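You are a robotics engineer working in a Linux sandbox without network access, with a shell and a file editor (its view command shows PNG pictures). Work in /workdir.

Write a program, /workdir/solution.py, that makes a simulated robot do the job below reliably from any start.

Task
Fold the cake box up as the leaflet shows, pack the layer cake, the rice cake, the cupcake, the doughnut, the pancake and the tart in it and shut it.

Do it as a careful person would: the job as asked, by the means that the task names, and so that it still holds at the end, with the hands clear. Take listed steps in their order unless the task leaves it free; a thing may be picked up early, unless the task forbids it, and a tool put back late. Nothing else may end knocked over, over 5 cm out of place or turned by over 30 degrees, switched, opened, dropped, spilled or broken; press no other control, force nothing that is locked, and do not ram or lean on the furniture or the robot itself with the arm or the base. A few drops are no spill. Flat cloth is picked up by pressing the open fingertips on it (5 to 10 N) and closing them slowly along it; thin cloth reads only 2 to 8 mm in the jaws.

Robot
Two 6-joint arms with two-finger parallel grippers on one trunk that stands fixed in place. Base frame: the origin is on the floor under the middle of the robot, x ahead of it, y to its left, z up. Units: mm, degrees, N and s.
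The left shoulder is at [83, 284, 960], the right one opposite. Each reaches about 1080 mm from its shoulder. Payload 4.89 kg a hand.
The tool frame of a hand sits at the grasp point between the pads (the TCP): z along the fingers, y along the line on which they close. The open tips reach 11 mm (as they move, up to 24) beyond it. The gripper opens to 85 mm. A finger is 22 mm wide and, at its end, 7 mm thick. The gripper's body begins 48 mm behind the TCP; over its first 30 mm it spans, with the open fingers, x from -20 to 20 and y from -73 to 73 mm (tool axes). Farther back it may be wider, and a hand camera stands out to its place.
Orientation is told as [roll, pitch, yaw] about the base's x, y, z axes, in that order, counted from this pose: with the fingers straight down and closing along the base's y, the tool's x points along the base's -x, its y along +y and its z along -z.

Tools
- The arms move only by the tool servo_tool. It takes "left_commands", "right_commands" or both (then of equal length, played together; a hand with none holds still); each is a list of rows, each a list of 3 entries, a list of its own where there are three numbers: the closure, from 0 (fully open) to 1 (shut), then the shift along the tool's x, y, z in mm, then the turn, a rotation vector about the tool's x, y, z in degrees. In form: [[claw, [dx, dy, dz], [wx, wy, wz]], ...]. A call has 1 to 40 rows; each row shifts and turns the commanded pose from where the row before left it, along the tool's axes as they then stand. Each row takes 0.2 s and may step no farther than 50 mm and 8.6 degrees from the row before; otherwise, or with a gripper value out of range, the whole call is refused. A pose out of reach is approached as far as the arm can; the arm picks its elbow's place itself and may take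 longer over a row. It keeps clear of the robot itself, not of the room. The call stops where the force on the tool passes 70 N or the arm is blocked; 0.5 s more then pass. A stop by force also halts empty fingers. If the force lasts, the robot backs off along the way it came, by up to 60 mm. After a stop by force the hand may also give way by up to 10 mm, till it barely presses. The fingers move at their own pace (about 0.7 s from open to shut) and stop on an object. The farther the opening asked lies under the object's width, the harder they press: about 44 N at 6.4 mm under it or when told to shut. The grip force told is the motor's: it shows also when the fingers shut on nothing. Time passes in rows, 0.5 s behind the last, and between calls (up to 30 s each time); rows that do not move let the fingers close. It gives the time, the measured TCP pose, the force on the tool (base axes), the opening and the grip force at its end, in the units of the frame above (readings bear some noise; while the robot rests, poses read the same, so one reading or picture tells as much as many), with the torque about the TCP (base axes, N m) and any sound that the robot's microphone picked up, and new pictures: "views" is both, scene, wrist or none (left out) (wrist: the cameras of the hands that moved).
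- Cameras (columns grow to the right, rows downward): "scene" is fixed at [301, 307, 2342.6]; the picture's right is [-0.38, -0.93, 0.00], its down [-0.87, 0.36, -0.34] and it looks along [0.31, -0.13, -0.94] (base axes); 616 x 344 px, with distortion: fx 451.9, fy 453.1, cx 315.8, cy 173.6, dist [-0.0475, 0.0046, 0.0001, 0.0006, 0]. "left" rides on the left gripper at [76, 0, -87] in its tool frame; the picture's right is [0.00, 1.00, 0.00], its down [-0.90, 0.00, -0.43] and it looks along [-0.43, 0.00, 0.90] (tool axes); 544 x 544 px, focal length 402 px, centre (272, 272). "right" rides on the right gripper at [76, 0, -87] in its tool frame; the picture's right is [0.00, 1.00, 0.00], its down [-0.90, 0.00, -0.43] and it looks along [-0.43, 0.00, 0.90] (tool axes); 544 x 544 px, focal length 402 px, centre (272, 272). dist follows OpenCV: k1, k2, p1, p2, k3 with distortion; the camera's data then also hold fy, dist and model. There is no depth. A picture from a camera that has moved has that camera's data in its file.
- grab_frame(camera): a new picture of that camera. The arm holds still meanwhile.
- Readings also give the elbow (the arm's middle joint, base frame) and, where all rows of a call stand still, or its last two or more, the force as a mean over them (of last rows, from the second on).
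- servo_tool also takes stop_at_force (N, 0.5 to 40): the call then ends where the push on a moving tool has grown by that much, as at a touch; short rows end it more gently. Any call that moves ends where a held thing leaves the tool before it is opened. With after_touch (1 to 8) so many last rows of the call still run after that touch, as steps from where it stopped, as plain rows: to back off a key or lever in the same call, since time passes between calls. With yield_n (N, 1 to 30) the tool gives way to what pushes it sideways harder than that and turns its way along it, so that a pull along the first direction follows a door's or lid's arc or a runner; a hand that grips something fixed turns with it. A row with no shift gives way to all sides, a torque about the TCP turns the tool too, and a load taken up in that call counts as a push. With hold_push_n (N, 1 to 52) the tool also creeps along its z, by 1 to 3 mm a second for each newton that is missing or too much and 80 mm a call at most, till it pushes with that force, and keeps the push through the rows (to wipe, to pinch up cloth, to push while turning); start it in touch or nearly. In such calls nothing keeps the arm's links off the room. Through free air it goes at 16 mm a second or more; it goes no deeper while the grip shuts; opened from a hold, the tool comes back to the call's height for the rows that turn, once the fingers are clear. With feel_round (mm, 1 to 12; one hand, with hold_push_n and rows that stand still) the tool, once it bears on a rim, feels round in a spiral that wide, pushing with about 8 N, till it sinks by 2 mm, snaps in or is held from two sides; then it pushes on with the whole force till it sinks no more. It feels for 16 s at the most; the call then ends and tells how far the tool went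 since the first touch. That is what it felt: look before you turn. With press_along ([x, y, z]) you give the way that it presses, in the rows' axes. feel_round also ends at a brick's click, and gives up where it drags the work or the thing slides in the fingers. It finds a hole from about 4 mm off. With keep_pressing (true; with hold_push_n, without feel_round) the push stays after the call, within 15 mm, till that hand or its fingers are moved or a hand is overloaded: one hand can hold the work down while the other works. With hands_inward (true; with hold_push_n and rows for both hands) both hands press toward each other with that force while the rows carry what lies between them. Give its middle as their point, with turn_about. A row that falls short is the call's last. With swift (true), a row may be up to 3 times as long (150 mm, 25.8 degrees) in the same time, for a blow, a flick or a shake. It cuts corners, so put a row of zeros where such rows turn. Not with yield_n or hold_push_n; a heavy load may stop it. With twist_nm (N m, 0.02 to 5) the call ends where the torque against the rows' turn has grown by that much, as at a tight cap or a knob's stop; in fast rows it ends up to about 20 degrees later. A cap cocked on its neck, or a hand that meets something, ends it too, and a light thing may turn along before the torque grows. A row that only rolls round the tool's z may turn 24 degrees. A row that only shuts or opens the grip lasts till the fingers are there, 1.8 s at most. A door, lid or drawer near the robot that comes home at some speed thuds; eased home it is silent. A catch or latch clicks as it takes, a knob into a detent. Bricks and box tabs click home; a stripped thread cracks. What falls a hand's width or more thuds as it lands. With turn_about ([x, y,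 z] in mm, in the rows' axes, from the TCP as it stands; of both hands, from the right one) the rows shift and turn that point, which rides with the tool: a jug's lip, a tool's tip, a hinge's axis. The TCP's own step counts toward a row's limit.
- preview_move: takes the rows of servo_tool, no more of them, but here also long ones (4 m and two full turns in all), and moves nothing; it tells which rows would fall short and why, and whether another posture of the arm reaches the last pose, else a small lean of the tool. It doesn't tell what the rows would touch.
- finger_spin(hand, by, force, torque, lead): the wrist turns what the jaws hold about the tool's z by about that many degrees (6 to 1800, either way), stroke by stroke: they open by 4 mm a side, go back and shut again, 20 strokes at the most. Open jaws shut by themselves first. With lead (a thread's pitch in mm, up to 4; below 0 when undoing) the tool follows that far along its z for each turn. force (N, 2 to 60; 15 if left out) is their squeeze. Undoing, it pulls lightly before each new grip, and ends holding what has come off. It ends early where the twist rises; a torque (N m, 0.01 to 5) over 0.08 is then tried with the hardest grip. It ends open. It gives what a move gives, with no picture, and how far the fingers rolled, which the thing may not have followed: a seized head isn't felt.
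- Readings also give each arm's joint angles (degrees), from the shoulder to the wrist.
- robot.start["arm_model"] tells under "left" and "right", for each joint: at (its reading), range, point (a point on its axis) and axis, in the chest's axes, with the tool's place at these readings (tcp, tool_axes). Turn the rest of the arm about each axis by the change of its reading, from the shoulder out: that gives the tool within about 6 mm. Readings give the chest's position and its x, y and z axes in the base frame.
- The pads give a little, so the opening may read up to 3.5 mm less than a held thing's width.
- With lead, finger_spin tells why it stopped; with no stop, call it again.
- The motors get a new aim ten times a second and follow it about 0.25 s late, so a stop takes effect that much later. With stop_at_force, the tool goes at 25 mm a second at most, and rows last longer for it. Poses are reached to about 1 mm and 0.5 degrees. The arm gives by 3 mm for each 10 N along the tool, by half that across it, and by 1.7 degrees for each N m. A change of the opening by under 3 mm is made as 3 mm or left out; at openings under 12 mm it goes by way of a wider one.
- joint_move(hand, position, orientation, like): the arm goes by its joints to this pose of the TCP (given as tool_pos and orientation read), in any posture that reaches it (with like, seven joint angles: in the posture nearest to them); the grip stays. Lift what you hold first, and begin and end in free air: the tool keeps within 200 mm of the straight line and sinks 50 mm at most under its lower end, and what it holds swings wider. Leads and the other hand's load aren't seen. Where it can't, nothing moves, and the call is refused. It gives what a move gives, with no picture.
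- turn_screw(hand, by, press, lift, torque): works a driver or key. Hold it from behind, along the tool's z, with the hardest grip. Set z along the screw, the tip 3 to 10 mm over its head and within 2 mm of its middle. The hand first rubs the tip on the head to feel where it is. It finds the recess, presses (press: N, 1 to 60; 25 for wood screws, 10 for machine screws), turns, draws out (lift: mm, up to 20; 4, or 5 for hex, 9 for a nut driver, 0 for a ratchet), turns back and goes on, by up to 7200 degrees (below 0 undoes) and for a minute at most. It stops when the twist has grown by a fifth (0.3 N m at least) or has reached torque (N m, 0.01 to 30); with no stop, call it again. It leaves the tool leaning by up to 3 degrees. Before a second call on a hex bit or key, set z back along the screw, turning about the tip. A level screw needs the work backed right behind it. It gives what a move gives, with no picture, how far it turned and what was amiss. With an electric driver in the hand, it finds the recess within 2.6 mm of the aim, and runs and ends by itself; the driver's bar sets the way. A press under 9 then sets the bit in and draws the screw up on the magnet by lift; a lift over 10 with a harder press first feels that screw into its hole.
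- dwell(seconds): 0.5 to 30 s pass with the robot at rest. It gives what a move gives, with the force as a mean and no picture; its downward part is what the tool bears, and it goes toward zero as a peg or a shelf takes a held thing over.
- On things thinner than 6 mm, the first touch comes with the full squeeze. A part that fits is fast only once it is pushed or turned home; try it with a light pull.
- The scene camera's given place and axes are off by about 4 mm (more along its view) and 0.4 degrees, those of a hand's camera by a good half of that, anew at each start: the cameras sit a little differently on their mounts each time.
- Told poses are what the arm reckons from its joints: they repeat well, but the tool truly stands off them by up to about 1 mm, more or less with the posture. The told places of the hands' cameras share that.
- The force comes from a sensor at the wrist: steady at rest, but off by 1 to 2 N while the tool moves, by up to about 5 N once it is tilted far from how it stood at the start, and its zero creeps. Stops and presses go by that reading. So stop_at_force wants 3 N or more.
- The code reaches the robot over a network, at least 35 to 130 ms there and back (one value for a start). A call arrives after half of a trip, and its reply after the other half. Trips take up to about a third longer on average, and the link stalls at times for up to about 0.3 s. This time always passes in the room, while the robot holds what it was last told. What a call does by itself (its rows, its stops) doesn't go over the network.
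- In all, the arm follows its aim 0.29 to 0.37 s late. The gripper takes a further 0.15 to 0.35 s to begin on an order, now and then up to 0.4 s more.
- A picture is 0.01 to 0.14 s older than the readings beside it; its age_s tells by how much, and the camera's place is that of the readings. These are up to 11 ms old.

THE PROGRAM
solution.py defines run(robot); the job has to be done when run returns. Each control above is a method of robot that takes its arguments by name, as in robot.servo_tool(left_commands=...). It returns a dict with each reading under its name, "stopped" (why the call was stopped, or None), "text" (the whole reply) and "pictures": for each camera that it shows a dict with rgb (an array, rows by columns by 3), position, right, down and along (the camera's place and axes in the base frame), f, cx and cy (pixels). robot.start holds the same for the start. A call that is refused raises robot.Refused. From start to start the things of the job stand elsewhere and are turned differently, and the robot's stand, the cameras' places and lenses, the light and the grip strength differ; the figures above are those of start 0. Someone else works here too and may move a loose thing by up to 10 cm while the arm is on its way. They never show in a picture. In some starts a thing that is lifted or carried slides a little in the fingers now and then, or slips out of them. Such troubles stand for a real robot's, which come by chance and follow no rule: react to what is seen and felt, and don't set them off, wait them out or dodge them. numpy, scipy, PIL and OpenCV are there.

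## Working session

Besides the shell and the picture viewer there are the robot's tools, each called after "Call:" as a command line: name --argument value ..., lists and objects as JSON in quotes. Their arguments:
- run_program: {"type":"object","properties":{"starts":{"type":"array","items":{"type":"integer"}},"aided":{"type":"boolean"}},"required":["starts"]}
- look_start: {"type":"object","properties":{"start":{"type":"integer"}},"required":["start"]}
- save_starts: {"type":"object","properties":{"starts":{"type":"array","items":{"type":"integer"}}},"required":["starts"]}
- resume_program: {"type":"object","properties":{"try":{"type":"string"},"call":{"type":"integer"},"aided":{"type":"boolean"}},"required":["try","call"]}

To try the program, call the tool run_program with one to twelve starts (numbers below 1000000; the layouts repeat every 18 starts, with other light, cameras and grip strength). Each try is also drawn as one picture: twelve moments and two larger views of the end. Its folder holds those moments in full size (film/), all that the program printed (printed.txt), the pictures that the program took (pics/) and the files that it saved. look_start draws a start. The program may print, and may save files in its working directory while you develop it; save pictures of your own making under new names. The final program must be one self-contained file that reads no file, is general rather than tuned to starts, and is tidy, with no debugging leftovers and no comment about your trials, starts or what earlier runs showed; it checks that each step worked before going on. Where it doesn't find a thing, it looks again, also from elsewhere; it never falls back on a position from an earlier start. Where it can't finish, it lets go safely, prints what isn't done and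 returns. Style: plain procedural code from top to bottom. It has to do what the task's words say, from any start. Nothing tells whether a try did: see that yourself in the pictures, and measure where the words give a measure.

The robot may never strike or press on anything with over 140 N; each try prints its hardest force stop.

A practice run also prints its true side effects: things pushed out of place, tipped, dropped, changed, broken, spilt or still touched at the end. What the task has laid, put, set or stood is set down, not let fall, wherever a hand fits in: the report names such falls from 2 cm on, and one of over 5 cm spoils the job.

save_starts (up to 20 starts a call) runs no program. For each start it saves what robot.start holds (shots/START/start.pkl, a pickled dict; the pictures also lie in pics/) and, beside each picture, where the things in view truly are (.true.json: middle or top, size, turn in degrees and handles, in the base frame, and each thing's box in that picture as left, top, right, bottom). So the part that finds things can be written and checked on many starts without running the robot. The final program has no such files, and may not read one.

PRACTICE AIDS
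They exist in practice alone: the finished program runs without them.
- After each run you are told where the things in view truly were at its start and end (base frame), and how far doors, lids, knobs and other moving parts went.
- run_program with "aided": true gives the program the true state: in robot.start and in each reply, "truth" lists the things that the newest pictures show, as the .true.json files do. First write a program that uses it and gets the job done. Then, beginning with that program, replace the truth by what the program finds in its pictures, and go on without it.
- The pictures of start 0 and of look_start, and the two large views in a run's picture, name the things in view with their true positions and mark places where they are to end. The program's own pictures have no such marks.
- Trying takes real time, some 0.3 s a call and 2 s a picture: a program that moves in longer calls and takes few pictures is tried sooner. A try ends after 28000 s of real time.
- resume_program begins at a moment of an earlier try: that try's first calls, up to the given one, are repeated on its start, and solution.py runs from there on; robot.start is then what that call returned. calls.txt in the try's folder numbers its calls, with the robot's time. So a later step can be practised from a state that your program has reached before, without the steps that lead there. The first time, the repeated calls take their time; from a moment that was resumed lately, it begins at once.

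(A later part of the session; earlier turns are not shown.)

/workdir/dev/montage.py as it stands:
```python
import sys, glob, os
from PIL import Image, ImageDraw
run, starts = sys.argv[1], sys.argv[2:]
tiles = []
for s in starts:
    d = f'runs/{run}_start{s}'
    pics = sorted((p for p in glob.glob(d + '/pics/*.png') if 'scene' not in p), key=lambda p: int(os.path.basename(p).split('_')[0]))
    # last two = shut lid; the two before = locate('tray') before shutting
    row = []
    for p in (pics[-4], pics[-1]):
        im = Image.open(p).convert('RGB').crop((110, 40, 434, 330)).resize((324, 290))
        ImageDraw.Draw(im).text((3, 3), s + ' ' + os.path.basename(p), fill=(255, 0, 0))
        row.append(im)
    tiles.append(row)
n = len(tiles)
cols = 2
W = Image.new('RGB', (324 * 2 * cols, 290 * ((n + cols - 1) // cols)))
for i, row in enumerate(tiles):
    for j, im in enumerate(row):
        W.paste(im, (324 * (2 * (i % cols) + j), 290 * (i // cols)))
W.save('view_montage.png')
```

Call:
run_program --starts '[112,113,114,115,116,117,118,119,120,121,122,123]'

```text
start 112: the program ran to its end; ended at 883 s after 408 calls; force stops 0; side effects: none; picture: runs/070_start112/film.png
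truly, at the start (base frame, mm): cake box middle [738.0, 53.0, 741.0], turned 171.0 degrees; layer cake middle [756.0, 562.0, 765.0], turned -133.0 degrees; cake box inside top [737.0, 51.0, 743.0], turned 171.0 degrees; rice cake middle [827.0, -518.0, 765.0], turned 7.0 degrees; cupcake middle [807.0, 494.0, 767.0], turned -145.0 degrees; doughnut middle [831.0, -433.0, 760.0], turned -5.0 degrees; pancake middle [858.0, 426.0, 761.0], turned -130.0 degrees; tart middle [834.0, -348.0, 761.0], turned 10.0 degrees; cake box right front ear middle [635.0, 177.0, 741.0], turned to -0.0 degrees (shut 90.0, open 0.0); cake box right lid wing middle [596.0, -137.0, 741.0], turned to 0.0 degrees (shut 90.0, open 0.0); cake box right side middle [619.0, 71.0, 741.0], turned to 0.0 degrees (shut 90.0, open 0.0); cake box right back ear middle [602.0, -33.0, 741.0], turned to 0.0 degrees (shut 90.0, open 0.0); cake box lid middle [705.0, -151.0, 741.0], turned to -0.0 degrees (shut 90.0, open 0.0); cake box lid flap middle [690.0, -246.0, 741.0], turned to 0.0 degrees (shut 90.0, open 0.0); cake box front wall middle [754.0, 157.0, 741.0], turned to -0.0 degrees (shut 90.0, open 0.0); cake box wall top middle [758.0, 184.0, 741.0], turned to -0.0 degrees (shut 90.0, open 0.0)
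truly, at the end (base frame, mm): cake box inside top [707.0, 72.0, 743.0], turned -179.0 degrees; leaf board middle [807.0, 494.0, 745.0], turned -140.0 degrees; cake box wall top middle [706.0, 152.0, 789.0], turned to 93.9 degrees (shut 90.0, open 0.0); cake box front wall middle [706.0, 155.0, 766.0], turned to 89.4 degrees (shut 90.0, open 0.0); leaf board middle [831.0, -433.0, 745.0], turned 0.0 degrees; cake box back wall middle [708.0, -9.0, 766.0], turned to 87.5 degrees (shut 90.0, open 0.0); cake box inner wall middle [706.0, 148.0, 765.0], turned to 85.3 degrees (shut 90.0, open 0.0); cake box right front ear middle [639.0, 151.0, 766.0], turned to 89.6 degrees (shut 90.0, open 0.0); cake box lid flap middle [706.0, 144.0, 764.0], turned to 85.0 degrees (shut 90.0, open 0.0); cake box right back ear middle [638.0, -6.0, 765.0], turned to 89.4 degrees (shut 90.0, open 0.0); cake box lid middle [707.0, 66.0, 787.0], turned to 94.7 degrees (shut 90.0, open 0.0); cake box right lid wing middle [617.0, 68.0, 768.0], turned to 95.0 degrees (shut 90.0, open 0.0); cake box right side middle [610.0, 73.0, 766.0], turned to 90.0 degrees (shut 90.0, open 0.0); cake box left lid wing middle [798.0, 70.0, 768.0], turned to 94.2 degrees (shut 90.0, open 0.0); cake box left side middle [804.0, 75.0, 766.0], turned to 89.7 degrees (shut 90.0, open 0.0)
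truly, parts that move: cake box right front ear turns from 90 (shut) to 0 (open) degrees: -0 at the start, -40.1 to 154.8 on the way, 89.6 at the end; cake box right lid wing turns from 90 (shut) to 0 (open) degrees: 0 at the start, 0 to 162.1 on the way, 95 at the end; cake box right side turns from 90 (shut) to 0 (open) degrees: 0 at the start, -0.4 to 149.5 on the way, 90 at the end; cake box right back ear turns from 90 (shut) to 0 (open) degrees: 0 at the start, -40 to 159 on the way, 89.4 at the end; cake box lid turns from 90 (shut) to 0 (open) degrees: -0 at the start, -1.2 to 94.7 on the way, 94.7 at the end; cake box lid flap turns from 90 (shut) to 0 (open) degrees: 0 at the start, 0 to 104.1 on the way, 85 at the end; cake box front wall turns from 90 (shut) to 0 (open) degrees: -0 at the start, -0 to 90.5 on the way, 89.4 at the end; cake box wall top turns from 90 (shut) to 0 (open) degrees: -0 at the start, -0 to 97.7 on the way, 93.9 at the end
The box is folded, packed and shut.

start 113: the program ran to its end; ended at 933 s after 464 calls; force stops 0; side effects: none; picture: runs/070_start113/film.png
truly, at the start (base frame, mm): cake box middle [788.0, -121.0, 741.0], turned 10.0 degrees; layer cake middle [885.0, 280.0, 765.0], turned 73.0 degrees; cake box inside top [788.0, -119.0, 743.0], turned 10.0 degrees; rice cake middle [805.0, -437.0, 765.0], turned -86.0 degrees; cupcake middle [809.0, 318.0, 767.0], turned 61.0 degrees; doughnut middle [890.0, -446.0, 760.0], turned -98.0 degrees; pancake middle [733.0, 357.0, 761.0], turned 76.0 degrees; tart middle [975.0, -455.0, 761.0], turned -83.0 degrees; cake box left lid wing middle [644.0, 66.0, 741.0], turned to 0.0 degrees (shut 90.0, open 0.0); cake box left front ear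 middle [688.0, -247.0, 741.0], turned to -0.0 degrees (shut 90.0, open 0.0); cake box lid flap middle [737.0, 177.0, 741.0], turned to 0.0 degrees (shut 90.0, open 0.0); cake box left back ear middle [651.0, -38.0, 741.0], turned to 0.0 degrees (shut 90.0, open 0.0); cake box lid middle [753.0, 82.0, 741.0], turned to 0.0 degrees (shut 90.0, open 0.0); cake box left side middle [669.0, -142.0, 741.0], turned to 0.0 degrees (shut 90.0, open 0.0); cake box back wall middle [770.0, -17.0, 741.0], turned to -0.0 degrees (shut 90.0, open 0.0); cake box inner wall middle [815.0, -279.0, 741.0], turned to 0.0 degrees (shut 90.0, open 0.0)
truly, at the end (base frame, mm): cake box middle [707.0, -79.0, 741.0], turned 0.0 degrees; layer cake middle [652.0, -44.0, 758.0], turned 0.0 degrees; cake box inside top [707.0, -77.0, 743.0], turned 0.0 degrees; rice cake middle [653.0, -110.0, 758.0], turned 0.0 degrees; cupcake middle [702.0, -40.0, 760.0], turned 69.0 degrees; doughnut middle [708.0, -104.0, 753.0], turned -97.0 degrees; pancake middle [753.0, -42.0, 754.0], turned 0.0 degrees; tart middle [759.0, -107.0, 754.0], turned -81.0 degrees; leaf board middle [809.0, 318.0, 745.0], turned 66.0 degrees; cake box wall top middle [706.0, -157.0, 789.0], turned to 94.1 degrees (shut 90.0, open 0.0); leaf board middle [890.0, -446.0, 745.0], turned -93.0 degrees; cake box front wall middle [706.0, -161.0, 766.0], turned to 89.4 degrees (shut 90.0, open 0.0); cake box back wall middle [707.0, 4.0, 766.0], turned to 87.6 degrees (shut 90.0, open 0.0); cake box inner wall middle [706.0, -154.0, 765.0], turned to 85.1 degrees (shut 90.0, open 0.0); cake box lid flap middle [706.0, -149.0, 765.0], turned to 85.4 degrees (shut 90.0, open 0.0); cake box left back ear middle [637.0, -1.0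, 765.0], turned to 90.8 degrees (shut 90.0, open 0.0)
truly, parts that move: cake box left lid wing turns from 90 (shut) to 0 (open) degrees: 0 at the start, 0 to 161.6 on the way, 94.6 at the end; cake box left front ear turns from 90 (shut) to 0 (open) degrees: -0 at the start, -40.6 to 159.5 on the way, 89.6 at the end; cake box lid flap turns from 90 (shut) to 0 (open) degrees: 0 at the start, 0 to 103 on the way, 85.4 at the end; cake box left back ear turns from 90 (shut) to 0 (open) degrees: 0 at the start, -40.6 to 161.5 on the way, 90.8 at the end; cake box lid turns from 90 (shut) to 0 (open) degrees: 0 at the start, -1.2 to 94.3 on the way, 94.3 at the end; cake box left side turns from 90 (shut) to 0 (open) degrees: 0 at the start, -0.4 to 149.6 on the way, 90.1 at the end; cake box back wall turns from 90 (shut) to 0 (open) degrees: -0 at the start, -0 to 90.7 on the way, 87.6 at the end; cake box inner wall turns from 90 (shut) to 0 (open) degrees: 0 at the start, 0 to 106.6 on the way, 85.1 at the end
The box is folded, packed and shut.

start 114: the program ran to its end; ended at 937 s after 449 calls; force stops 0; side effects: none; picture: runs/070_start114/film.png
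truly, at the start (base frame, mm): cake box middle [767.0, 5.0, 741.0], turned -161.0 degrees; layer cake middle [711.0, 414.0, 765.0], turned -85.0 degrees; cake box inside top [767.0, 3.0, 743.0], turned -161.0 degrees; rice cake middle [755.0, -373.0, 765.0], turned -153.0 degrees; cupcake middle [796.0, 407.0, 767.0], turned -97.0 degrees; doughnut middle [781.0, -455.0, 760.0], turned -165.0 degrees; pancake middle [881.0, 401.0, 761.0], turned -82.0 degrees; tart middle [807.0, -536.0, 761.0], turned -150.0 degrees; leaf board middle [796.0, 407.0, 745.0], turned -92.0 degrees; cake box inner wall middle [716.0, 156.0, 741.0], turned to 0.0 degrees (shut 90.0, open 0.0); cake box wall top middle [725.0, 131.0, 741.0], turned to -0.0 degrees (shut 90.0, open 0.0); cake box right back ear middle [686.0, -133.0, 741.0], turned to 0.0 degrees (shut 90.0, open 0.0); cake box front wall middle [733.0, 105.0, 741.0], turned to -0.0 degrees (shut 90.0, open 0.0); cake box right lid wing middle [729.0, -229.0, 741.0], turned to 0.0 degrees (shut 90.0, open 0.0); cake box left front ear middle [847.0, 145.0, 741.0], turned to -0.0 degrees (shut 90.0, open 0.0); cake box right front ear middle [618.0, 68.0, 741.0], turned to -0.0 degrees (shut 90.0, open 0.0)
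truly, at the end (base frame, mm): cake box middle [707.0, 59.0, 741.0], turned -180.0 degrees; cake box inside top [707.0, 57.0, 743.0], turned -180.0 degrees; leaf board middle [796.0, 407.0, 745.0], turned -92.0 degrees; cake box wall top middle [706.0, 137.0, 789.0], turned to 92.3 degrees (shut 90.0, open 0.0); leaf board middle [767.0, -460.0, 745.0], turned -153.0 degrees; cake box front wall middle [706.0, 141.0, 766.0], turned to 89.4 degrees (shut 90.0, open 0.0); cake box back wall middle [708.0, -24.0, 766.0], turned to 87.5 degrees (shut 90.0, open 0.0); cake box inner wall middle [706.0, 134.0, 766.0], turned to 86.9 degrees (shut 90.0, open 0.0); cake box right front ear middle [639.0, 137.0, 766.0], turned to 89.6 degrees (shut 90.0, open 0.0); cake box lid flap middle [706.0, 129.0, 765.0], turned to 85.3 degrees (shut 90.0, open 0.0); cake box right back ear middle [638.0, -20.0, 766.0], turned to 89.4 degrees (shut 90.0, open 0.0); cake box lid middle [707.0, 52.0, 787.0], turned to 94.3 degrees (shut 90.0, open 0.0); cake box right lid wing middle [616.0, 54.0, 768.0], turned to 94.6 degrees (shut 90.0, open 0.0); cake box right side middle [610.0, 58.0, 766.0], turned to 89.7 degrees (shut 90.0, open 0.0); cake box left lid wing middle [797.0, 55.0, 769.0], turned to 95.2 degrees (shut 90.0, open 0.0); cake box left side middle [804.0, 60.0, 766.0], turned to 89.5 degrees (shut 90.0, open 0.0)
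truly, parts that move: cake box inner wall turns from 90 (shut) to 0 (open) degrees: 0 at the start, 0 to 109 on the way, 86.9 at the end; cake box wall top turns from 90 (shut) to 0 (open) degrees: -0 at the start, -0 to 98.3 on the way, 92.3 at the end; cake box right back ear turns from 90 (shut) to 0 (open) degrees: 0 at the start, -36.6 to 159.6 on the way, 89.4 at the end; cake box front wall turns from 90 (shut) to 0 (open) degrees: -0 at the start, -0 to 90.6 on the way, 89.4 at the end; cake box right lid wing turns from 90 (shut) to 0 (open) degrees: 0 at the start, -0.2 to 161.7 on the way, 94.6 at the end; cake box left front ear turns from 90 (shut) to 0 (open) degrees: -0 at the start, -27 to 153.3 on the way, 89.6 at the end; cake box right front ear turns from 90 (shut) to 0 (open) degrees: -0 at the start, -36.6 to 157.5 on the way, 89.6 at the end; cake box right side turns from 90 (shut) to 0 (open) degrees: 0 at the start, -0.8 to 148.6 on the way, 89.7 at the end
The box is folded, packed and shut.

start 115: the program ran to its end; ended at 940 s after 446 calls; force stops 0; side effects: none; picture: runs/070_start115/film.png
truly, at the start (base frame, mm): cake box middle [763.0, 57.0, 741.0], turned -159.0 degrees; layer cake middle [757.0, 322.0, 765.0], turned 11.0 degrees; cake box inside top [764.0, 56.0, 743.0], turned -159.0 degrees; rice cake middle [911.0, -385.0, 765.0], turned 157.0 degrees; cupcake middle [755.0, 407.0, 767.0], turned -1.0 degrees; doughnut middle [864.0, -457.0, 760.0], turned 145.0 degrees; pancake middle [752.0, 493.0, 761.0], turned 14.0 degrees; tart middle [818.0, -528.0, 761.0], turned 160.0 degrees; leaf board middle [755.0, 407.0, 745.0], turned 4.0 degrees; cake box inner wall middle [706.0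, 207.0, 741.0], turned to 0.0 degrees (shut 90.0, open 0.0); cake box wall top middle [716.0, 182.0, 741.0], turned to -0.0 degrees (shut 90.0, open 0.0); cake box front wall middle [725.0, 156.0, 741.0], turned to -0.0 degrees (shut 90.0, open 0.0); cake box left front ear middle [837.0, 200.0, 741.0], turned to -0.0 degrees (shut 90.0, open 0.0); cake box right front ear middle [612.0, 114.0, 741.0], turned to -0.0 degrees (shut 90.0, open 0.0); cake box left side middle [876.0, 100.0, 741.0], turned to 0.0 degrees (shut 90.0, open 0.0); cake box right side middle [650.0, 14.0, 741.0], turned to 0.0 degrees (shut 90.0, open 0.0)
truly, at the end (base frame, mm): cake box middle [707.0, 68.0, 741.0], turned 180.0 degrees; cake box inside top [707.0, 66.0, 743.0], turned 180.0 degrees; leaf board middle [755.0, 407.0, 745.0], turned 4.0 degrees; cake box wall top middle [707.0, 146.0, 789.0], turned to 94.4 degrees (shut 90.0, open 0.0); cake box front wall middle [707.0, 149.0, 766.0], turned to 89.4 degrees (shut 90.0, open 0.0); cake box back wall middle [707.0, -15.0, 766.0], turned to 87.7 degrees (shut 90.0, open 0.0); cake box inner wall middle [707.0, 142.0, 765.0], turned to 84.8 degrees (shut 90.0, open 0.0); cake box lid flap middle [707.0, 138.0, 763.0], turned to 84.9 degrees (shut 90.0, open 0.0); leaf board middle [864.0, -457.0, 745.0], turned 150.0 degrees; cake box lid middle [707.0, 61.0, 786.0], turned to 94.8 degrees (shut 90.0, open 0.0); cake box right lid wing middle [617.0, 63.0, 768.0], turned to 96.1 degrees (shut 90.0, open 0.0); cake box right side middle [611.0, 68.0, 766.0], turned to 91.3 degrees (shut 90.0, open 0.0); cake box left lid wing middle [797.0, 63.0, 768.0], turned to 95.9 degrees (shut 90.0, open 0.0); cake box left side middle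 [803.0, 67.0, 766.0], turned to 91.3 degrees (shut 90.0, open 0.0)
truly, parts that move: cake box inner wall turns from 90 (shut) to 0 (open) degrees: 0 at the start, 0 to 109.5 on the way, 84.8 at the end; cake box wall top turns from 90 (shut) to 0 (open) degrees: -0 at the start, -0 to 98.2 on the way, 94.4 at the end; cake box front wall turns from 90 (shut) to 0 (open) degrees: -0 at the start, -0 to 90.5 on the way, 89.4 at the end; cake box left front ear turns from 90 (shut) to 0 (open) degrees: -0 at the start, -27.9 to 152.4 on the way, 89.6 at the end; cake box right front ear turns from 90 (shut) to 0 (open) degrees: -0 at the start, -29.7 to 159.1 on the way, 89.6 at the end; cake box left side turns from 90 (shut) to 0 (open) degrees: 0 at the start, 0 to 146.6 on the way, 91.3 at the end; cake box right side turns from 90 (shut) to 0 (open) degrees: 0 at the start, -0.6 to 147.1 on the way, 91.3 at the end; cake box right back ear turns from 90 (shut) to 0 (open) degrees: 0 at the start, -29.7 to 160.8 on the way, 91.5 at the end
The box is folded, packed and shut.

start 116: the program ran to its end; ended at 842 s after 400 calls; force stops 0; side effects: none; picture: runs/070_start116/film.png
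truly, at the start (base frame, mm): cake box middle [846.0, 41.0, 741.0], turned 156.0 degrees; layer cake middle [799.0, 515.0, 765.0], turned -168.0 degrees; cake box inside top [846.0, 39.0, 743.0], turned 156.0 degrees; rice cake middle [879.0, -502.0, 765.0], turned 12.0 degrees; cupcake middle [803.0, 430.0, 767.0], turned -180.0 degrees; doughnut middle [876.0, -417.0, 760.0], turned 0.0 degrees; pancake middle [807.0, 345.0, 761.0], turned -165.0 degrees; tart middle [873.0, -332.0, 761.0], turned 15.0 degrees; cake box lid flap middle [723.0, -235.0, 741.0], turned to 0.0 degrees (shut 90.0, open 0.0); cake box right front ear middle [780.0, 188.0, 741.0], turned to -0.0 degrees (shut 90.0, open 0.0); leaf board middle [803.0, 430.0, 745.0], turned -175.0 degrees; cake box right side middle [736.0, 90.0, 741.0], turned to 0.0 degrees (shut 90.0, open 0.0); cake box lid middle [762.0, -148.0, 741.0], turned to -0.0 degrees (shut 90.0, open 0.0); cake box right lid wing middle [660.0, -105.0, 741.0], turned to 0.0 degrees (shut 90.0, open 0.0); leaf board middle [876.0, -417.0, 745.0], turned 5.0 degrees; cake box left lid wing middle [862.0, -195.0, 741.0], turned to 0.0 degrees (shut 90.0, open 0.0)
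truly, at the end (base frame, mm): cake box middle [808.0, 86.0, 741.0], turned -179.0 degrees; cake box inside top [808.0, 85.0, 743.0], turned -179.0 degrees; leaf board middle [803.0, 430.0, 745.0], turned -175.0 degrees; leaf board middle [876.0, -417.0, 745.0], turned 5.0 degrees; cake box wall top middle [807.0, 165.0, 789.0], turned to 91.4 degrees (shut 90.0, open 0.0); cake box front wall middle [807.0, 168.0, 766.0], turned to 89.4 degrees (shut 90.0, open 0.0); cake box back wall middle [809.0, 4.0, 766.0], turned to 88.0 degrees (shut 90.0, open 0.0); cake box inner wall middle [807.0, 161.0, 766.0], turned to 87.8 degrees (shut 90.0, open 0.0); cake box right front ear middle [740.0, 164.0, 766.0], turned to 89.6 degrees (shut 90.0, open 0.0); cake box lid flap middle [807.0, 157.0, 765.0], turned to 85.8 degrees (shut 90.0, open 0.0); cake box right back ear middle [739.0, 9.0, 765.0], turned to 93.6 degrees (shut 90.0, open 0.0); cake box lid middle [808.0, 80.0, 787.0], turned to 94.0 degrees (shut 90.0, open 0.0); cake box right lid wing middle [717.0, 81.0, 768.0], turned to 95.0 degrees (shut 90.0, open 0.0); cake box right side middle [711.0, 85.0, 766.0], turned to 89.9 degrees (shut 90.0, open 0.0); cake box left lid wing middle [898.0, 83.0, 768.0], turned to 95.4 degrees (shut 90.0, open 0.0); cake box left side middle [904.0, 87.0, 766.0], turned to 89.6 degrees (shut 90.0, open 0.0)
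truly, parts that move: cake box lid flap turns from 90 (shut) to 0 (open) degrees: 0 at the start, 0 to 101.9 on the way, 85.8 at the end; cake box right front ear turns from 90 (shut) to 0 (open) degrees: -0 at the start, -31.4 to 154.5 on the way, 89.6 at the end; cake box right side turns from 90 (shut) to 0 (open) degrees: 0 at the start, -0.4 to 147.4 on the way, 89.9 at the end; cake box lid turns from 90 (shut) to 0 (open) degrees: -0 at the start, -1.2 to 94 on the way, 94 at the end; cake box right lid wing turns from 90 (shut) to 0 (open) degrees: 0 at the start, 0 to 162.1 on the way, 95 at the end; cake box left lid wing turns from 90 (shut) to 0 (open) degrees: 0 at the start, 0 to 162.9 on the way, 95.4 at the end; cake box right back ear turns from 90 (shut) to 0 (open) degrees: 0 at the start, -31.4 to 160.2 on the way, 93.6 at the end; cake box back wall turns from 90 (shut) to 0 (open) degrees: -0 at the start, -0 to 90.7 on the way, 88 at the end
The box is folded, packed and shut.

start 117: the program ran to its end; ended at 843 s after 391 calls; force stops 0; side effects: none; picture: runs/070_start117/film.png
truly, at the start (base frame, mm): cake box middle [801.0, 7.0, 741.0], turned 158.0 degrees; layer cake middle [928.0, 481.0, 765.0], turned 126.0 degrees; cake box inside top [800.0, 5.0, 743.0], turned 158.0 degrees; rice cake middle [860.0, -359.0, 765.0], turned 149.0 degrees; cupcake middle [851.0, 443.0, 767.0], turned 114.0 degrees; doughnut middle [804.0, -424.0, 760.0], turned 137.0 degrees; pancake middle [775.0, 405.0, 761.0], turned 129.0 degrees; tart middle [748.0, -488.0, 761.0], turned 152.0 degrees; cake box lid flap middle [689.0, -274.0, 741.0], turned to 0.0 degrees (shut 90.0, open 0.0); cake box lid middle [724.0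, -185.0, 741.0], turned to 0.0 degrees (shut 90.0, open 0.0); cake box right lid wing middle [620.0, -146.0, 741.0], turned to 0.0 degrees (shut 90.0, open 0.0); cake box left lid wing middle [826.0, -228.0, 741.0], turned to 0.0 degrees (shut 90.0, open 0.0); cake box back wall middle [761.0, -91.0, 741.0], turned to -0.0 degrees (shut 90.0, open 0.0); cake box right back ear middle [650.0, -46.0, 741.0], turned to 0.0 degrees (shut 90.0, open 0.0); cake box right front ear middle [729.0, 151.0, 741.0], turned to -0.0 degrees (shut 90.0, open 0.0); leaf board middle [804.0, -424.0, 745.0], turned 142.0 degrees
truly, at the end (base frame, mm): cake box middle [708.0, 58.0, 741.0], turned 179.0 degrees; cake box inside top [708.0, 56.0, 743.0], turned 179.0 degrees; leaf board middle [851.0, 443.0, 745.0], turned 119.0 degrees; leaf board middle [804.0, -424.0, 745.0], turned 142.0 degrees; cake box wall top middle [709.0, 136.0, 789.0], turned to 93.6 degrees (shut 90.0, open 0.0); cake box front wall middle [709.0, 140.0, 766.0], turned to 89.4 degrees (shut 90.0, open 0.0); cake box inner wall middle [709.0, 133.0, 765.0], turned to 85.6 degrees (shut 90.0, open 0.0); cake box right front ear middle [642.0, 137.0, 766.0], turned to 89.6 degrees (shut 90.0, open 0.0); cake box back wall middle [706.0, -25.0, 766.0], turned to 87.6 degrees (shut 90.0, open 0.0); cake box lid flap middle [709.0, 128.0, 763.0], turned to 84.7 degrees (shut 90.0, open 0.0); cake box right back ear middle [637.0, -20.0, 765.0], turned to 89.4 degrees (shut 90.0, open 0.0); cake box lid middle [708.0, 51.0, 786.0], turned to 94.9 degrees (shut 90.0, open 0.0); cake box right side middle [611.0, 59.0, 766.0], turned to 90.0 degrees (shut 90.0, open 0.0); cake box right lid wing middle [617.0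, 54.0, 768.0], turned to 95.6 degrees (shut 90.0, open 0.0); cake box left side middle [804.0, 56.0, 766.0], turned to 89.7 degrees (shut 90.0, open 0.0); cake box left lid wing middle [798.0, 52.0, 768.0], turned to 95.5 degrees (shut 90.0, open 0.0)
truly, parts that move: cake box lid flap turns from 90 (shut) to 0 (open) degrees: 0 at the start, 0 to 103.9 on the way, 84.7 at the end; cake box lid turns from 90 (shut) to 0 (open) degrees: 0 at the start, -1.3 to 94.9 on the way, 94.9 at the end; cake box right lid wing turns from 90 (shut) to 0 (open) degrees: 0 at the start, -0.2 to 163.4 on the way, 95.6 at the end; cake box left lid wing turns from 90 (shut) to 0 (open) degrees: 0 at the start, 0 to 163.1 on the way, 95.5 at the end; cake box back wall turns from 90 (shut) to 0 (open) degrees: -0 at the start, -0 to 90.7 on the way, 87.6 at the end; cake box right back ear turns from 90 (shut) to 0 (open) degrees: 0 at the start, -45.9 to 160.6 on the way, 89.4 at the end; cake box right front ear turns from 90 (shut) to 0 (open) degrees: -0 at the start, -45.9 to 158 on the way, 89.6 at the end; cake box right side turns from 90 (shut) to 0 (open) degrees: 0 at the start, -0.2 to 150.9 on the way, 90 at the end
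The box is folded, packed and shut.

start 118: the program ran to its end; ended at 891 s after 414 calls; force stops 0; side effects: none; picture: runs/070_start118/film.png
truly, at the start (base frame, mm): cake box middle [794.0, 93.0, 741.0], turned 23.0 degrees; layer cake middle [949.0, 456.0, 765.0], turned 67.0 degrees; cake box inside top [794.0, 95.0, 743.0], turned 23.0 degrees; rice cake middle [774.0, -281.0, 765.0], turned -84.0 degrees; cupcake middle [878.0, 502.0, 767.0], turned 55.0 degrees; doughnut middle [859.0, -287.0, 760.0], turned -96.0 degrees; pancake middle [806.0, 548.0, 761.0], turned 70.0 degrees; tart middle [943.0, -293.0, 761.0], turned -81.0 degrees; cake box lid flap middle [676.0, 371.0, 741.0], turned to 0.0 degrees (shut 90.0, open 0.0); cake box left lid wing middle [610.0, 243.0, 741.0], turned to 0.0 degrees (shut 90.0, open 0.0); cake box lid middle [713.0, 283.0, 741.0], turned to -0.0 degrees (shut 90.0, open 0.0); cake box right lid wing middle [814.0, 329.0, 741.0], turned to 0.0 degrees (shut 90.0, open 0.0); cake box left back ear middle [642.0, 143.0, 741.0], turned to 0.0 degrees (shut 90.0, open 0.0); cake box back wall middle [753.0, 191.0, 741.0], turned to -0.0 degrees (shut 90.0, open 0.0); cake box right back ear middle [864.0, 237.0, 741.0], turned to 0.0 degrees (shut 90.0, open 0.0); leaf board middle [878.0, 502.0, 745.0], turned 60.0 degrees
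truly, at the end (base frame, mm): cake box middle [756.0, -21.0, 741.0], turned 0.0 degrees; layer cake middle [704.0, 15.0, 758.0], turned 0.0 degrees; cake box inside top [756.0, -19.0, 743.0], turned 0.0 degrees; rice cake middle [702.0, -51.0, 758.0], turned 0.0 degrees; cupcake middle [751.0, 20.0, 760.0], turned 48.0 degrees; doughnut middle [756.0, -44.0, 753.0], turned -107.0 degrees; pancake middle [804.0, 18.0, 754.0], turned 1.0 degrees; tart middle [809.0, -46.0, 754.0], turned -89.0 degrees; leaf board middle [859.0, -287.0, 745.0], turned -91.0 degrees; cake box wall top middle [756.0, -99.0, 789.0], turned to 91.5 degrees (shut 90.0, open 0.0); cake box front wall middle [756.0, -103.0, 766.0], turned to 89.4 degrees (shut 90.0, open 0.0); cake box back wall middle [756.0, 62.0, 766.0], turned to 87.5 degrees (shut 90.0, open 0.0); cake box inner wall middle [756.0, -96.0, 766.0], turned to 87.7 degrees (shut 90.0, open 0.0); cake box lid flap middle [756.0, -91.0, 766.0], turned to 85.7 degrees (shut 90.0, open 0.0); leaf board middle [878.0, 502.0, 745.0], turned 60.0 degrees; cake box left back ear middle [686.0, 57.0, 766.0], turned to 89.5 degrees (shut 90.0, open 0.0)
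truly, parts that move: cake box lid flap turns from 90 (shut) to 0 (open) degrees: 0 at the start, 0 to 104.3 on the way, 85.7 at the end; cake box left lid wing turns from 90 (shut) to 0 (open) degrees: 0 at the start, -0.1 to 163.1 on the way, 95.3 at the end; cake box lid turns from 90 (shut) to 0 (open) degrees: -0 at the start, -1.2 to 94 on the way, 94 at the end; cake box right lid wing turns from 90 (shut) to 0 (open) degrees: 0 at the start, 0 to 164 on the way, 95.6 at the end; cake box left back ear turns from 90 (shut) to 0 (open) degrees: 0 at the start, -34.5 to 161.7 on the way, 89.5 at the end; cake box back wall turns from 90 (shut) to 0 (open) degrees: -0 at the start, -0 to 90.7 on the way, 87.5 at the end; cake box right back ear turns from 90 (shut) to 0 (open) degrees: 0 at the start, -27.9 to 161.5 on the way, 89.4 at the end; cake box left side turns from 90 (shut) to 0 (open) degrees: 0 at the start, 0 to 148.2 on the way, 89.6 at the end
The box is folded, packed and shut.

start 119: the program ran to its end; ended at 908 s after 434 calls; force stops 0; side effects: none; picture: runs/070_start119/film.png
truly, at the start (base frame, mm): cake box middle [819.0, -74.0, 741.0], turned 5.0 degrees; layer cake middle [748.0, 389.0, 765.0], turned -114.0 degrees; cake box inside top [819.0, -72.0, 743.0], turned 5.0 degrees; rice cake middle [804.0, -566.0, 765.0], turned 22.0 degrees; cupcake middle [819.0, 342.0, 767.0], turned -126.0 degrees; doughnut middle [786.0, -483.0, 760.0], turned 10.0 degrees; pancake middle [889.0, 294.0, 761.0], turned -111.0 degrees; tart middle [768.0, -400.0, 761.0], turned 25.0 degrees; leaf board middle [786.0, -483.0, 745.0], turned 15.0 degrees; cake box left front ear middle [708.0, -191.0, 741.0],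 turned to -0.0 degrees (shut 90.0, open 0.0); cake box left lid wing middle [692.0, 126.0, 741.0], turned to 0.0 degrees (shut 90.0, open 0.0); cake box left back ear middle [690.0, 21.0, 741.0], turned to 0.0 degrees (shut 90.0, open 0.0); cake box inner wall middle [832.0, -233.0, 741.0], turned to 0.0 degrees (shut 90.0, open 0.0); cake box wall top middle [830.0, -207.0, 741.0], turned to -0.0 degrees (shut 90.0, open 0.0); cake box front wall middle [828.0, -179.0, 741.0], turned to -0.0 degrees (shut 90.0, open 0.0); cake box lid middle [802.0, 132.0, 741.0], turned to 0.0 degrees (shut 90.0, open 0.0)
truly, at the end (base frame, mm): cake box middle [708.0, -56.0, 741.0], turned 1.0 degrees; layer cake middle [654.0, -21.0, 758.0], turned -178.0 degrees; cake box inside top [707.0, -54.0, 743.0], turned 1.0 degrees; rice cake middle [652.0, -87.0, 758.0], turned 1.0 degrees; cupcake middle [702.0, -15.0, 760.0], turned -118.0 degrees; doughnut middle [707.0, -79.0, 753.0], turned 16.0 degrees; pancake middle [755.0, -17.0, 754.0], turned -178.0 degrees; tart middle [760.0, -80.0, 754.0], turned 24.0 degrees; leaf board middle [786.0, -483.0, 745.0], turned 15.0 degrees; leaf board middle [819.0, 342.0, 745.0], turned -121.0 degrees; cake box wall top middle [709.0, -135.0, 789.0], turned to 92.1 degrees (shut 90.0, open 0.0); cake box front wall middle [710.0, -138.0, 766.0], turned to 89.4 degrees (shut 90.0, open 0.0); cake box back wall middle [705.0, 26.0, 766.0], turned to 88.1 degrees (shut 90.0, open 0.0); cake box inner wall middle [709.0, -131.0, 766.0], turned to 87.1 degrees (shut 90.0, open 0.0); cake box lid flap middle [709.0, -126.0, 764.0], turned to 85.8 degrees (shut 90.0, open 0.0); cake box left back ear middle [636.0, 18.0, 766.0], turned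 to 94.2 degrees (shut 90.0, open 0.0)
truly, parts that move: cake box left front ear turns from 90 (shut) to 0 (open) degrees: -0 at the start, -34.1 to 160.7 on the way, 89.6 at the end; cake box left lid wing turns from 90 (shut) to 0 (open) degrees: 0 at the start, -0.5 to 162 on the way, 94.9 at the end; cake box left back ear turns from 90 (shut) to 0 (open) degrees: 0 at the start, -34 to 162.8 on the way, 94.2 at the end; cake box inner wall turns from 90 (shut) to 0 (open) degrees: 0 at the start, 0 to 108.7 on the way, 87.1 at the end; cake box wall top turns from 90 (shut) to 0 (open) degrees: -0 at the start, -0 to 98 on the way, 92.1 at the end; cake box front wall turns from 90 (shut) to 0 (open) degrees: -0 at the start, -0 to 90.5 on the way, 89.4 at the end; cake box lid turns from 90 (shut) to 0 (open) degrees: 0 at the start, -1.3 to 94 on the way, 94 at the end; cake box left side turns from 90 (shut) to 0 (open) degrees: 0 at the start, 0 to 148.1 on the way, 89.7 at the end
The box is folded, packed and shut.

start 120: the program ran to its end; ended at 866 s after 417 calls; force stops 0; side effects: none; picture: runs/070_start120/film.png
truly, at the start (base frame, mm): cake box middle [768.0, 37.0, 741.0], turned -179.0 degrees; layer cake middle [779.0, 330.0, 765.0], turned -80.0 degrees; cake box inside top [769.0, 36.0, 743.0], turned -179.0 degrees; rice cake middle [744.0, -498.0, 765.0], turned -107.0 degrees; cupcake middle [864.0, 330.0, 767.0], turned -92.0 degrees; doughnut middle [820.0, -536.0, 760.0], turned -119.0 degrees; pancake middle [950.0, 330.0, 761.0], turned -77.0 degrees; tart middle [897.0, -573.0, 761.0], turned -104.0 degrees; cake box right lid wing middle [663.0, -174.0, 741.0], turned to 0.0 degrees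 (shut 90.0, open 0.0); cake box right back ear middle [651.0, -71.0, 741.0], turned to 0.0 degrees (shut 90.0, open 0.0); cake box lid middle [773.0, -169.0, 741.0], turned to 0.0 degrees (shut 90.0, open 0.0); cake box lid flap middle [776.0, -265.0, 741.0], turned to 0.0 degrees (shut 90.0, open 0.0); cake box right side middle [648.0, 35.0, 741.0], turned to 0.0 degrees (shut 90.0, open 0.0); cake box back wall middle [771.0, -68.0, 741.0], turned to -0.0 degrees (shut 90.0, open 0.0)
truly, at the end (base frame, mm): cake box inside top [707.0, 66.0, 743.0], turned 180.0 degrees; leaf board middle [864.0, 330.0, 745.0], turned -87.0 degrees; cake box wall top middle [707.0, 146.0, 789.0], turned to 93.7 degrees (shut 90.0, open 0.0); cake box front wall middle [707.0, 149.0, 766.0], turned to 89.4 degrees (shut 90.0, open 0.0); cake box back wall middle [707.0, -15.0, 766.0], turned to 87.5 degrees (shut 90.0, open 0.0); cake box inner wall middle [707.0, 142.0, 765.0], turned to 85.4 degrees (shut 90.0, open 0.0); cake box right front ear middle [640.0, 146.0, 765.0], turned to 89.6 degrees (shut 90.0, open 0.0); cake box lid flap middle [707.0, 138.0, 766.0], turned to 85.7 degrees (shut 90.0, open 0.0); box leaflet middle [1032.0, -179.0, 873.0], turned -92.0 degrees; cake box lid middle [707.0, 60.0, 788.0], turned to 94.0 degrees (shut 90.0, open 0.0); leaf board middle [820.0, -536.0, 745.0], turned -114.0 degrees; cake box right lid wing middle [616.0, 63.0, 769.0], turned to 94.5 degrees (shut 90.0, open 0.0); cake box right side middle [610.0, 68.0, 766.0], turned to 90.1 degrees (shut 90.0, open 0.0); cake box left lid wing middle [797.0, 63.0, 769.0], turned to 95.0 degrees (shut 90.0, open 0.0); cake box left side middle [804.0, 67.0, 766.0], turned to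 89.7 degrees (shut 90.0, open 0.0)
truly, parts that move: cake box right lid wing turns from 90 (shut) to 0 (open) degrees: 0 at the start, 0 to 162 on the way, 94.5 at the end; cake box right back ear turns from 90 (shut) to 0 (open) degrees: 0 at the start, -34.3 to 161.2 on the way, 89.4 at the end; cake box lid turns from 90 (shut) to 0 (open) degrees: 0 at the start, -1.3 to 94 on the way, 94 at the end; cake box lid flap turns from 90 (shut) to 0 (open) degrees: 0 at the start, 0 to 106.6 on the way, 85.7 at the end; cake box right side turns from 90 (shut) to 0 (open) degrees: 0 at the start, 0 to 148.1 on the way, 90.1 at the end; cake box back wall turns from 90 (shut) to 0 (open) degrees: -0 at the start, -0 to 90.7 on the way, 87.5 at the end; cake box right front ear turns from 90 (shut) to 0 (open) degrees: -0 at the start, -34.3 to 153.6 on the way, 89.6 at the end; cake box wall top turns from 90 (shut) to 0 (open) degrees: -0 at the start, -0 to 98 on the way, 93.7 at the end
The box is folded, packed and shut.

start 121: the program ran to its end; ended at 888 s after 410 calls; force stops 0; side effects: none; picture: runs/070_start121/film.png
truly, at the start (base frame, mm): cake box middle [810.0, -118.0, 741.0], turned 175.0 degrees; layer cake middle [727.0, 442.0, 765.0], turned -142.0 degrees; cake box inside top [810.0, -119.0, 743.0], turned 175.0 degrees; rice cake middle [1038.0, -536.0, 765.0], turned 120.0 degrees; cupcake middle [768.0, 367.0, 767.0], turned -154.0 degrees; doughnut middle [959.0, -566.0, 760.0], turned 108.0 degrees; pancake middle [808.0, 292.0, 761.0], turned -139.0 degrees; tart middle [879.0, -596.0, 761.0], turned 123.0 degrees; cake box right lid wing middle [681.0, -316.0, 741.0], turned to 0.0 degrees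 (shut 90.0, open 0.0); cake box lid middle [791.0, -323.0, 741.0], turned to 0.0 degrees (shut 90.0, open 0.0); cake box right back ear middle [680.0, -211.0, 741.0], turned to 0.0 degrees (shut 90.0, open 0.0); cake box lid flap middle [782.0, -419.0, 741.0], turned to 0.0 degrees (shut 90.0, open 0.0); cake box back wall middle [800.0, -223.0, 741.0], turned to -0.0 degrees (shut 90.0, open 0.0); cake box left lid wing middle [901.0, -336.0, 741.0], turned to 0.0 degrees (shut 90.0, open 0.0); cake box right side middle [690.0, -107.0, 741.0], turned to 0.0 degrees (shut 90.0, open 0.0); cake box left back ear middle [920.0, -233.0, 741.0], turned to 0.0 degrees (shut 90.0, open 0.0)
truly, at the end (base frame, mm): cake box middle [707.0, 56.0, 741.0], turned -180.0 degrees; cake box inside top [707.0, 54.0, 743.0], turned -180.0 degrees; leaf board middle [768.0, 367.0, 745.0], turned -149.0 degrees; cake box wall top middle [707.0, 134.0, 789.0], turned to 92.6 degrees (shut 90.0, open 0.0); cake box front wall middle [707.0, 138.0, 766.0], turned to 89.4 degrees (shut 90.0, open 0.0); cake box back wall middle [708.0, -27.0, 766.0], turned to 87.8 degrees (shut 90.0, open 0.0); cake box inner wall middle [707.0, 131.0, 766.0], turned to 86.6 degrees (shut 90.0, open 0.0); cake box right front ear middle [640.0, 134.0, 766.0], turned to 89.6 degrees (shut 90.0, open 0.0); cake box right back ear middle [638.0, -21.0, 766.0], turned to 92.4 degrees (shut 90.0, open 0.0); cake box lid flap middle [707.0, 126.0, 765.0], turned to 85.7 degrees (shut 90.0, open 0.0); cake box lid middle [707.0, 49.0, 787.0], turned to 94.0 degrees (shut 90.0, open 0.0); cake box right lid wing middle [617.0, 51.0, 769.0], turned to 96.0 degrees (shut 90.0, open 0.0); cake box right side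 middle [611.0, 55.0, 766.0], turned to 89.7 degrees (shut 90.0, open 0.0); cake box left lid wing middle [798.0, 52.0, 769.0], turned to 96.0 degrees (shut 90.0, open 0.0); cake box left side middle [804.0, 56.0, 766.0], turned to 89.6 degrees (shut 90.0, open 0.0)
truly, parts that move: cake box right lid wing turns from 90 (shut) to 0 (open) degrees: 0 at the start, -0.8 to 163.8 on the way, 96 at the end; cake box lid turns from 90 (shut) to 0 (open) degrees: 0 at the start, -1.2 to 94 on the way, 94 at the end; cake box right back ear turns from 90 (shut) to 0 (open) degrees: 0 at the start, -32.8 to 159.9 on the way, 92.4 at the end; cake box lid flap turns from 90 (shut) to 0 (open) degrees: 0 at the start, 0 to 103.3 on the way, 85.7 at the end; cake box back wall turns from 90 (shut) to 0 (open) degrees: -0 at the start, -0 to 90.7 on the way, 87.8 at the end; cake box left lid wing turns from 90 (shut) to 0 (open) degrees: 0 at the start, 0 to 164.4 on the way, 96 at the end; cake box right side turns from 90 (shut) to 0 (open) degrees: 0 at the start, 0 to 147.8 on the way, 89.7 at the end; cake box left back ear turns from 90 (shut) to 0 (open) degrees: 0 at the start, -27.9 to 162.5 on the way, 92.5 at the end
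The box is folded, packed and shut.

start 122: the program ran to its end; ended at 808 s after 384 calls; force stops 0; side effects: none; picture: runs/070_start122/film.png
truly, at the start (base frame, mm): cake box middle [818.0, 131.0, 741.0], turned 170.0 degrees; layer cake middle [751.0, 419.0, 765.0], turned -31.0 degrees; cake box inside top [818.0, 129.0, 743.0], turned 170.0 degrees; rice cake middle [829.0, -448.0, 765.0], turned -17.0 degrees; cupcake middle [807.0, 483.0, 767.0], turned -43.0 degrees; doughnut middle [867.0, -372.0, 760.0], turned -29.0 degrees; pancake middle [862.0, 548.0, 761.0], turned -28.0 degrees; tart middle [905.0, -295.0, 761.0], turned -14.0 degrees; cake box lid flap middle [768.0, -167.0, 741.0], turned to 0.0 degrees (shut 90.0, open 0.0); leaf board middle [807.0, 483.0, 745.0], turned -38.0 degrees; cake box right front ear middle [718.0, 257.0, 741.0], turned to -0.0 degrees (shut 90.0, open 0.0); cake box lid middle [784.0, -73.0, 741.0], turned to 0.0 degrees (shut 90.0, open 0.0); cake box right lid wing middle [674.0, -57.0, 741.0], turned to 0.0 degrees (shut 90.0, open 0.0); leaf board middle [867.0, -372.0, 745.0], turned -24.0 degrees; cake box left lid wing middle [892.0, -94.0, 741.0], turned to 0.0 degrees (shut 90.0, open 0.0); cake box inner wall middle [845.0, 288.0, 741.0], turned to 0.0 degrees (shut 90.0, open 0.0)
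truly, at the end (base frame, mm): cake box middle [707.0, 76.0, 741.0], turned 180.0 degrees; cake box inside top [707.0, 74.0, 743.0], turned 180.0 degrees; leaf board middle [807.0, 483.0, 745.0], turned -38.0 degrees; cake box wall top middle [707.0, 154.0, 789.0], turned to 94.1 degrees (shut 90.0, open 0.0); leaf board middle [867.0, -372.0, 745.0], turned -24.0 degrees; cake box front wall middle [707.0, 158.0, 766.0], turned to 89.4 degrees (shut 90.0, open 0.0); cake box back wall middle [706.0, -7.0, 766.0], turned to 87.5 degrees (shut 90.0, open 0.0); cake box inner wall middle [707.0, 150.0, 765.0], turned to 85.0 degrees (shut 90.0, open 0.0); cake box right front ear middle [640.0, 154.0, 766.0], turned to 89.6 degrees (shut 90.0, open 0.0); cake box lid flap middle [707.0, 146.0, 763.0], turned to 84.7 degrees (shut 90.0, open 0.0); cake box right back ear middle [637.0, -2.0, 765.0], turned to 89.4 degrees (shut 90.0, open 0.0); cake box lid middle [707.0, 69.0, 786.0], turned to 94.9 degrees (shut 90.0, open 0.0); cake box right lid wing middle [616.0, 71.0, 768.0], turned to 94.6 degrees (shut 90.0, open 0.0); cake box right side middle [610.0, 76.0, 766.0], turned to 90.0 degrees (shut 90.0, open 0.0); cake box left lid wing middle [797.0, 71.0, 768.0], turned to 95.3 degrees (shut 90.0, open 0.0); cake box left side middle [803.0, 75.0, 766.0], turned to 89.7 degrees (shut 90.0, open 0.0)
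truly, parts that move: cake box lid flap turns from 90 (shut) to 0 (open) degrees: 0 at the start, 0 to 104.1 on the way, 84.7 at the end; cake box right front ear turns from 90 (shut) to 0 (open) degrees: -0 at the start, -33.3 to 155.7 on the way, 89.6 at the end; cake box lid turns from 90 (shut) to 0 (open) degrees: 0 at the start, -1.3 to 94.9 on the way, 94.9 at the end; cake box right lid wing turns from 90 (shut) to 0 (open) degrees: 0 at the start, -0.3 to 161.7 on the way, 94.6 at the end; cake box left lid wing turns from 90 (shut) to 0 (open) degrees: 0 at the start, 0 to 163.2 on the way, 95.3 at the end; cake box inner wall turns from 90 (shut) to 0 (open) degrees: 0 at the start, 0 to 108.9 on the way, 85 at the end; cake box right side turns from 90 (shut) to 0 (open) degrees: 0 at the start, -0.1 to 147.9 on the way, 90 at the end; cake box right back ear turns from 90 (shut) to 0 (open) degrees: 0 at the start, -33.2 to 160.6 on the way, 89.4 at the end
The box is folded, packed and shut.

start 123: the program ran to its end; ended at 850 s after 397 calls; force stops 0; side effects: none; picture: runs/070_start123/film.png
truly, at the start (base frame, mm): cake box middle [772.0, 45.0, 741.0], turned -161.0 degrees; layer cake middle [873.0, 461.0, 765.0], turned 106.0 degrees; cake box inside top [773.0, 44.0, 743.0], turned -161.0 degrees; rice cake middle [837.0, -469.0, 765.0], turned 47.0 degrees; cupcake middle [788.0, 451.0, 767.0], turned 94.0 degrees; doughnut middle [785.0, -401.0, 760.0], turned 35.0 degrees; pancake middle [703.0, 442.0, 761.0], turned 109.0 degrees; tart middle [733.0, -334.0, 761.0], turned 50.0 degrees; cake box right lid wing middle [736.0, -189.0, 741.0], turned to 0.0 degrees (shut 90.0, open 0.0); leaf board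 middle [788.0, 451.0, 745.0], turned 99.0 degrees; cake box right back ear middle [692.0, -93.0, 741.0], turned to 0.0 degrees (shut 90.0, open 0.0); leaf board middle [785.0, -401.0, 745.0], turned 40.0 degrees; cake box inner wall middle [720.0, 197.0, 741.0], turned to 0.0 degrees (shut 90.0, open 0.0); cake box lid middle [839.0, -150.0, 741.0], turned to 0.0 degrees (shut 90.0, open 0.0); cake box lid flap middle [870.0, -241.0, 741.0], turned to 0.0 degrees (shut 90.0, open 0.0); cake box right side middle [658.0, 6.0, 741.0], turned to 0.0 degrees (shut 90.0, open 0.0)
truly, at the end (base frame, mm): cake box middle [707.0, 92.0, 741.0], turned -180.0 degrees; cake box inside top [707.0, 90.0, 743.0], turned -180.0 degrees; leaf board middle [788.0, 451.0, 745.0], turned 99.0 degrees; leaf board middle [784.0, -402.0, 745.0], turned 41.0 degrees; cake box wall top middle [706.0, 170.0, 789.0], turned to 94.2 degrees (shut 90.0, open 0.0); cake box front wall middle [706.0, 173.0, 766.0], turned to 89.4 degrees (shut 90.0, open 0.0); cake box back wall middle [707.0, 9.0, 766.0], turned to 87.6 degrees (shut 90.0, open 0.0); cake box inner wall middle [706.0, 166.0, 765.0], turned to 84.9 degrees (shut 90.0, open 0.0); cake box right front ear middle [639.0, 170.0, 766.0], turned to 89.6 degrees (shut 90.0, open 0.0); cake box lid flap middle [706.0, 162.0, 764.0], turned to 85.3 degrees (shut 90.0, open 0.0); cake box lid middle [707.0, 85.0, 787.0], turned to 94.4 degrees (shut 90.0, open 0.0); cake box right lid wing middle [616.0, 87.0, 768.0], turned to 94.8 degrees (shut 90.0, open 0.0); cake box right side middle [610.0, 91.0, 766.0], turned to 89.9 degrees (shut 90.0, open 0.0); cake box left lid wing middle [797.0, 87.0, 768.0], turned to 95.2 degrees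 (shut 90.0, open 0.0); cake box left side middle [803.0, 92.0, 766.0], turned to 89.7 degrees (shut 90.0, open 0.0)
truly, parts that move: cake box right lid wing turns from 90 (shut) to 0 (open) degrees: 0 at the start, 0 to 161.7 on the way, 94.8 at the end; cake box right back ear turns from 90 (shut) to 0 (open) degrees: 0 at the start, -35 to 159.8 on the way, 91 at the end; cake box inner wall turns from 90 (shut) to 0 (open) degrees: 0 at the start, 0 to 109.1 on the way, 84.9 at the end; cake box lid turns from 90 (shut) to 0 (open) degrees: 0 at the start, -1.3 to 94.4 on the way, 94.4 at the end; cake box lid flap turns from 90 (shut) to 0 (open) degrees: 0 at the start, 0 to 104.7 on the way, 85.3 at the end; cake box right side turns from 90 (shut) to 0 (open) degrees: 0 at the start, -0.4 to 148.3 on the way, 89.9 at the end; cake box right front ear turns from 90 (shut) to 0 (open) degrees: -0 at the start, -35.1 to 159.2 on the way, 89.6 at the end; cake box wall top turns from 90 (shut) to 0 (open) degrees: -0 at the start, -0 to 98.1 on the way, 94.2 at the end
The box is folded, packed and shut.
```

```bash
cd /workdir && python3 dev/montage.py 070 112 114 115 116 117 120 121 122 123 118
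```

```text
(no output)
```

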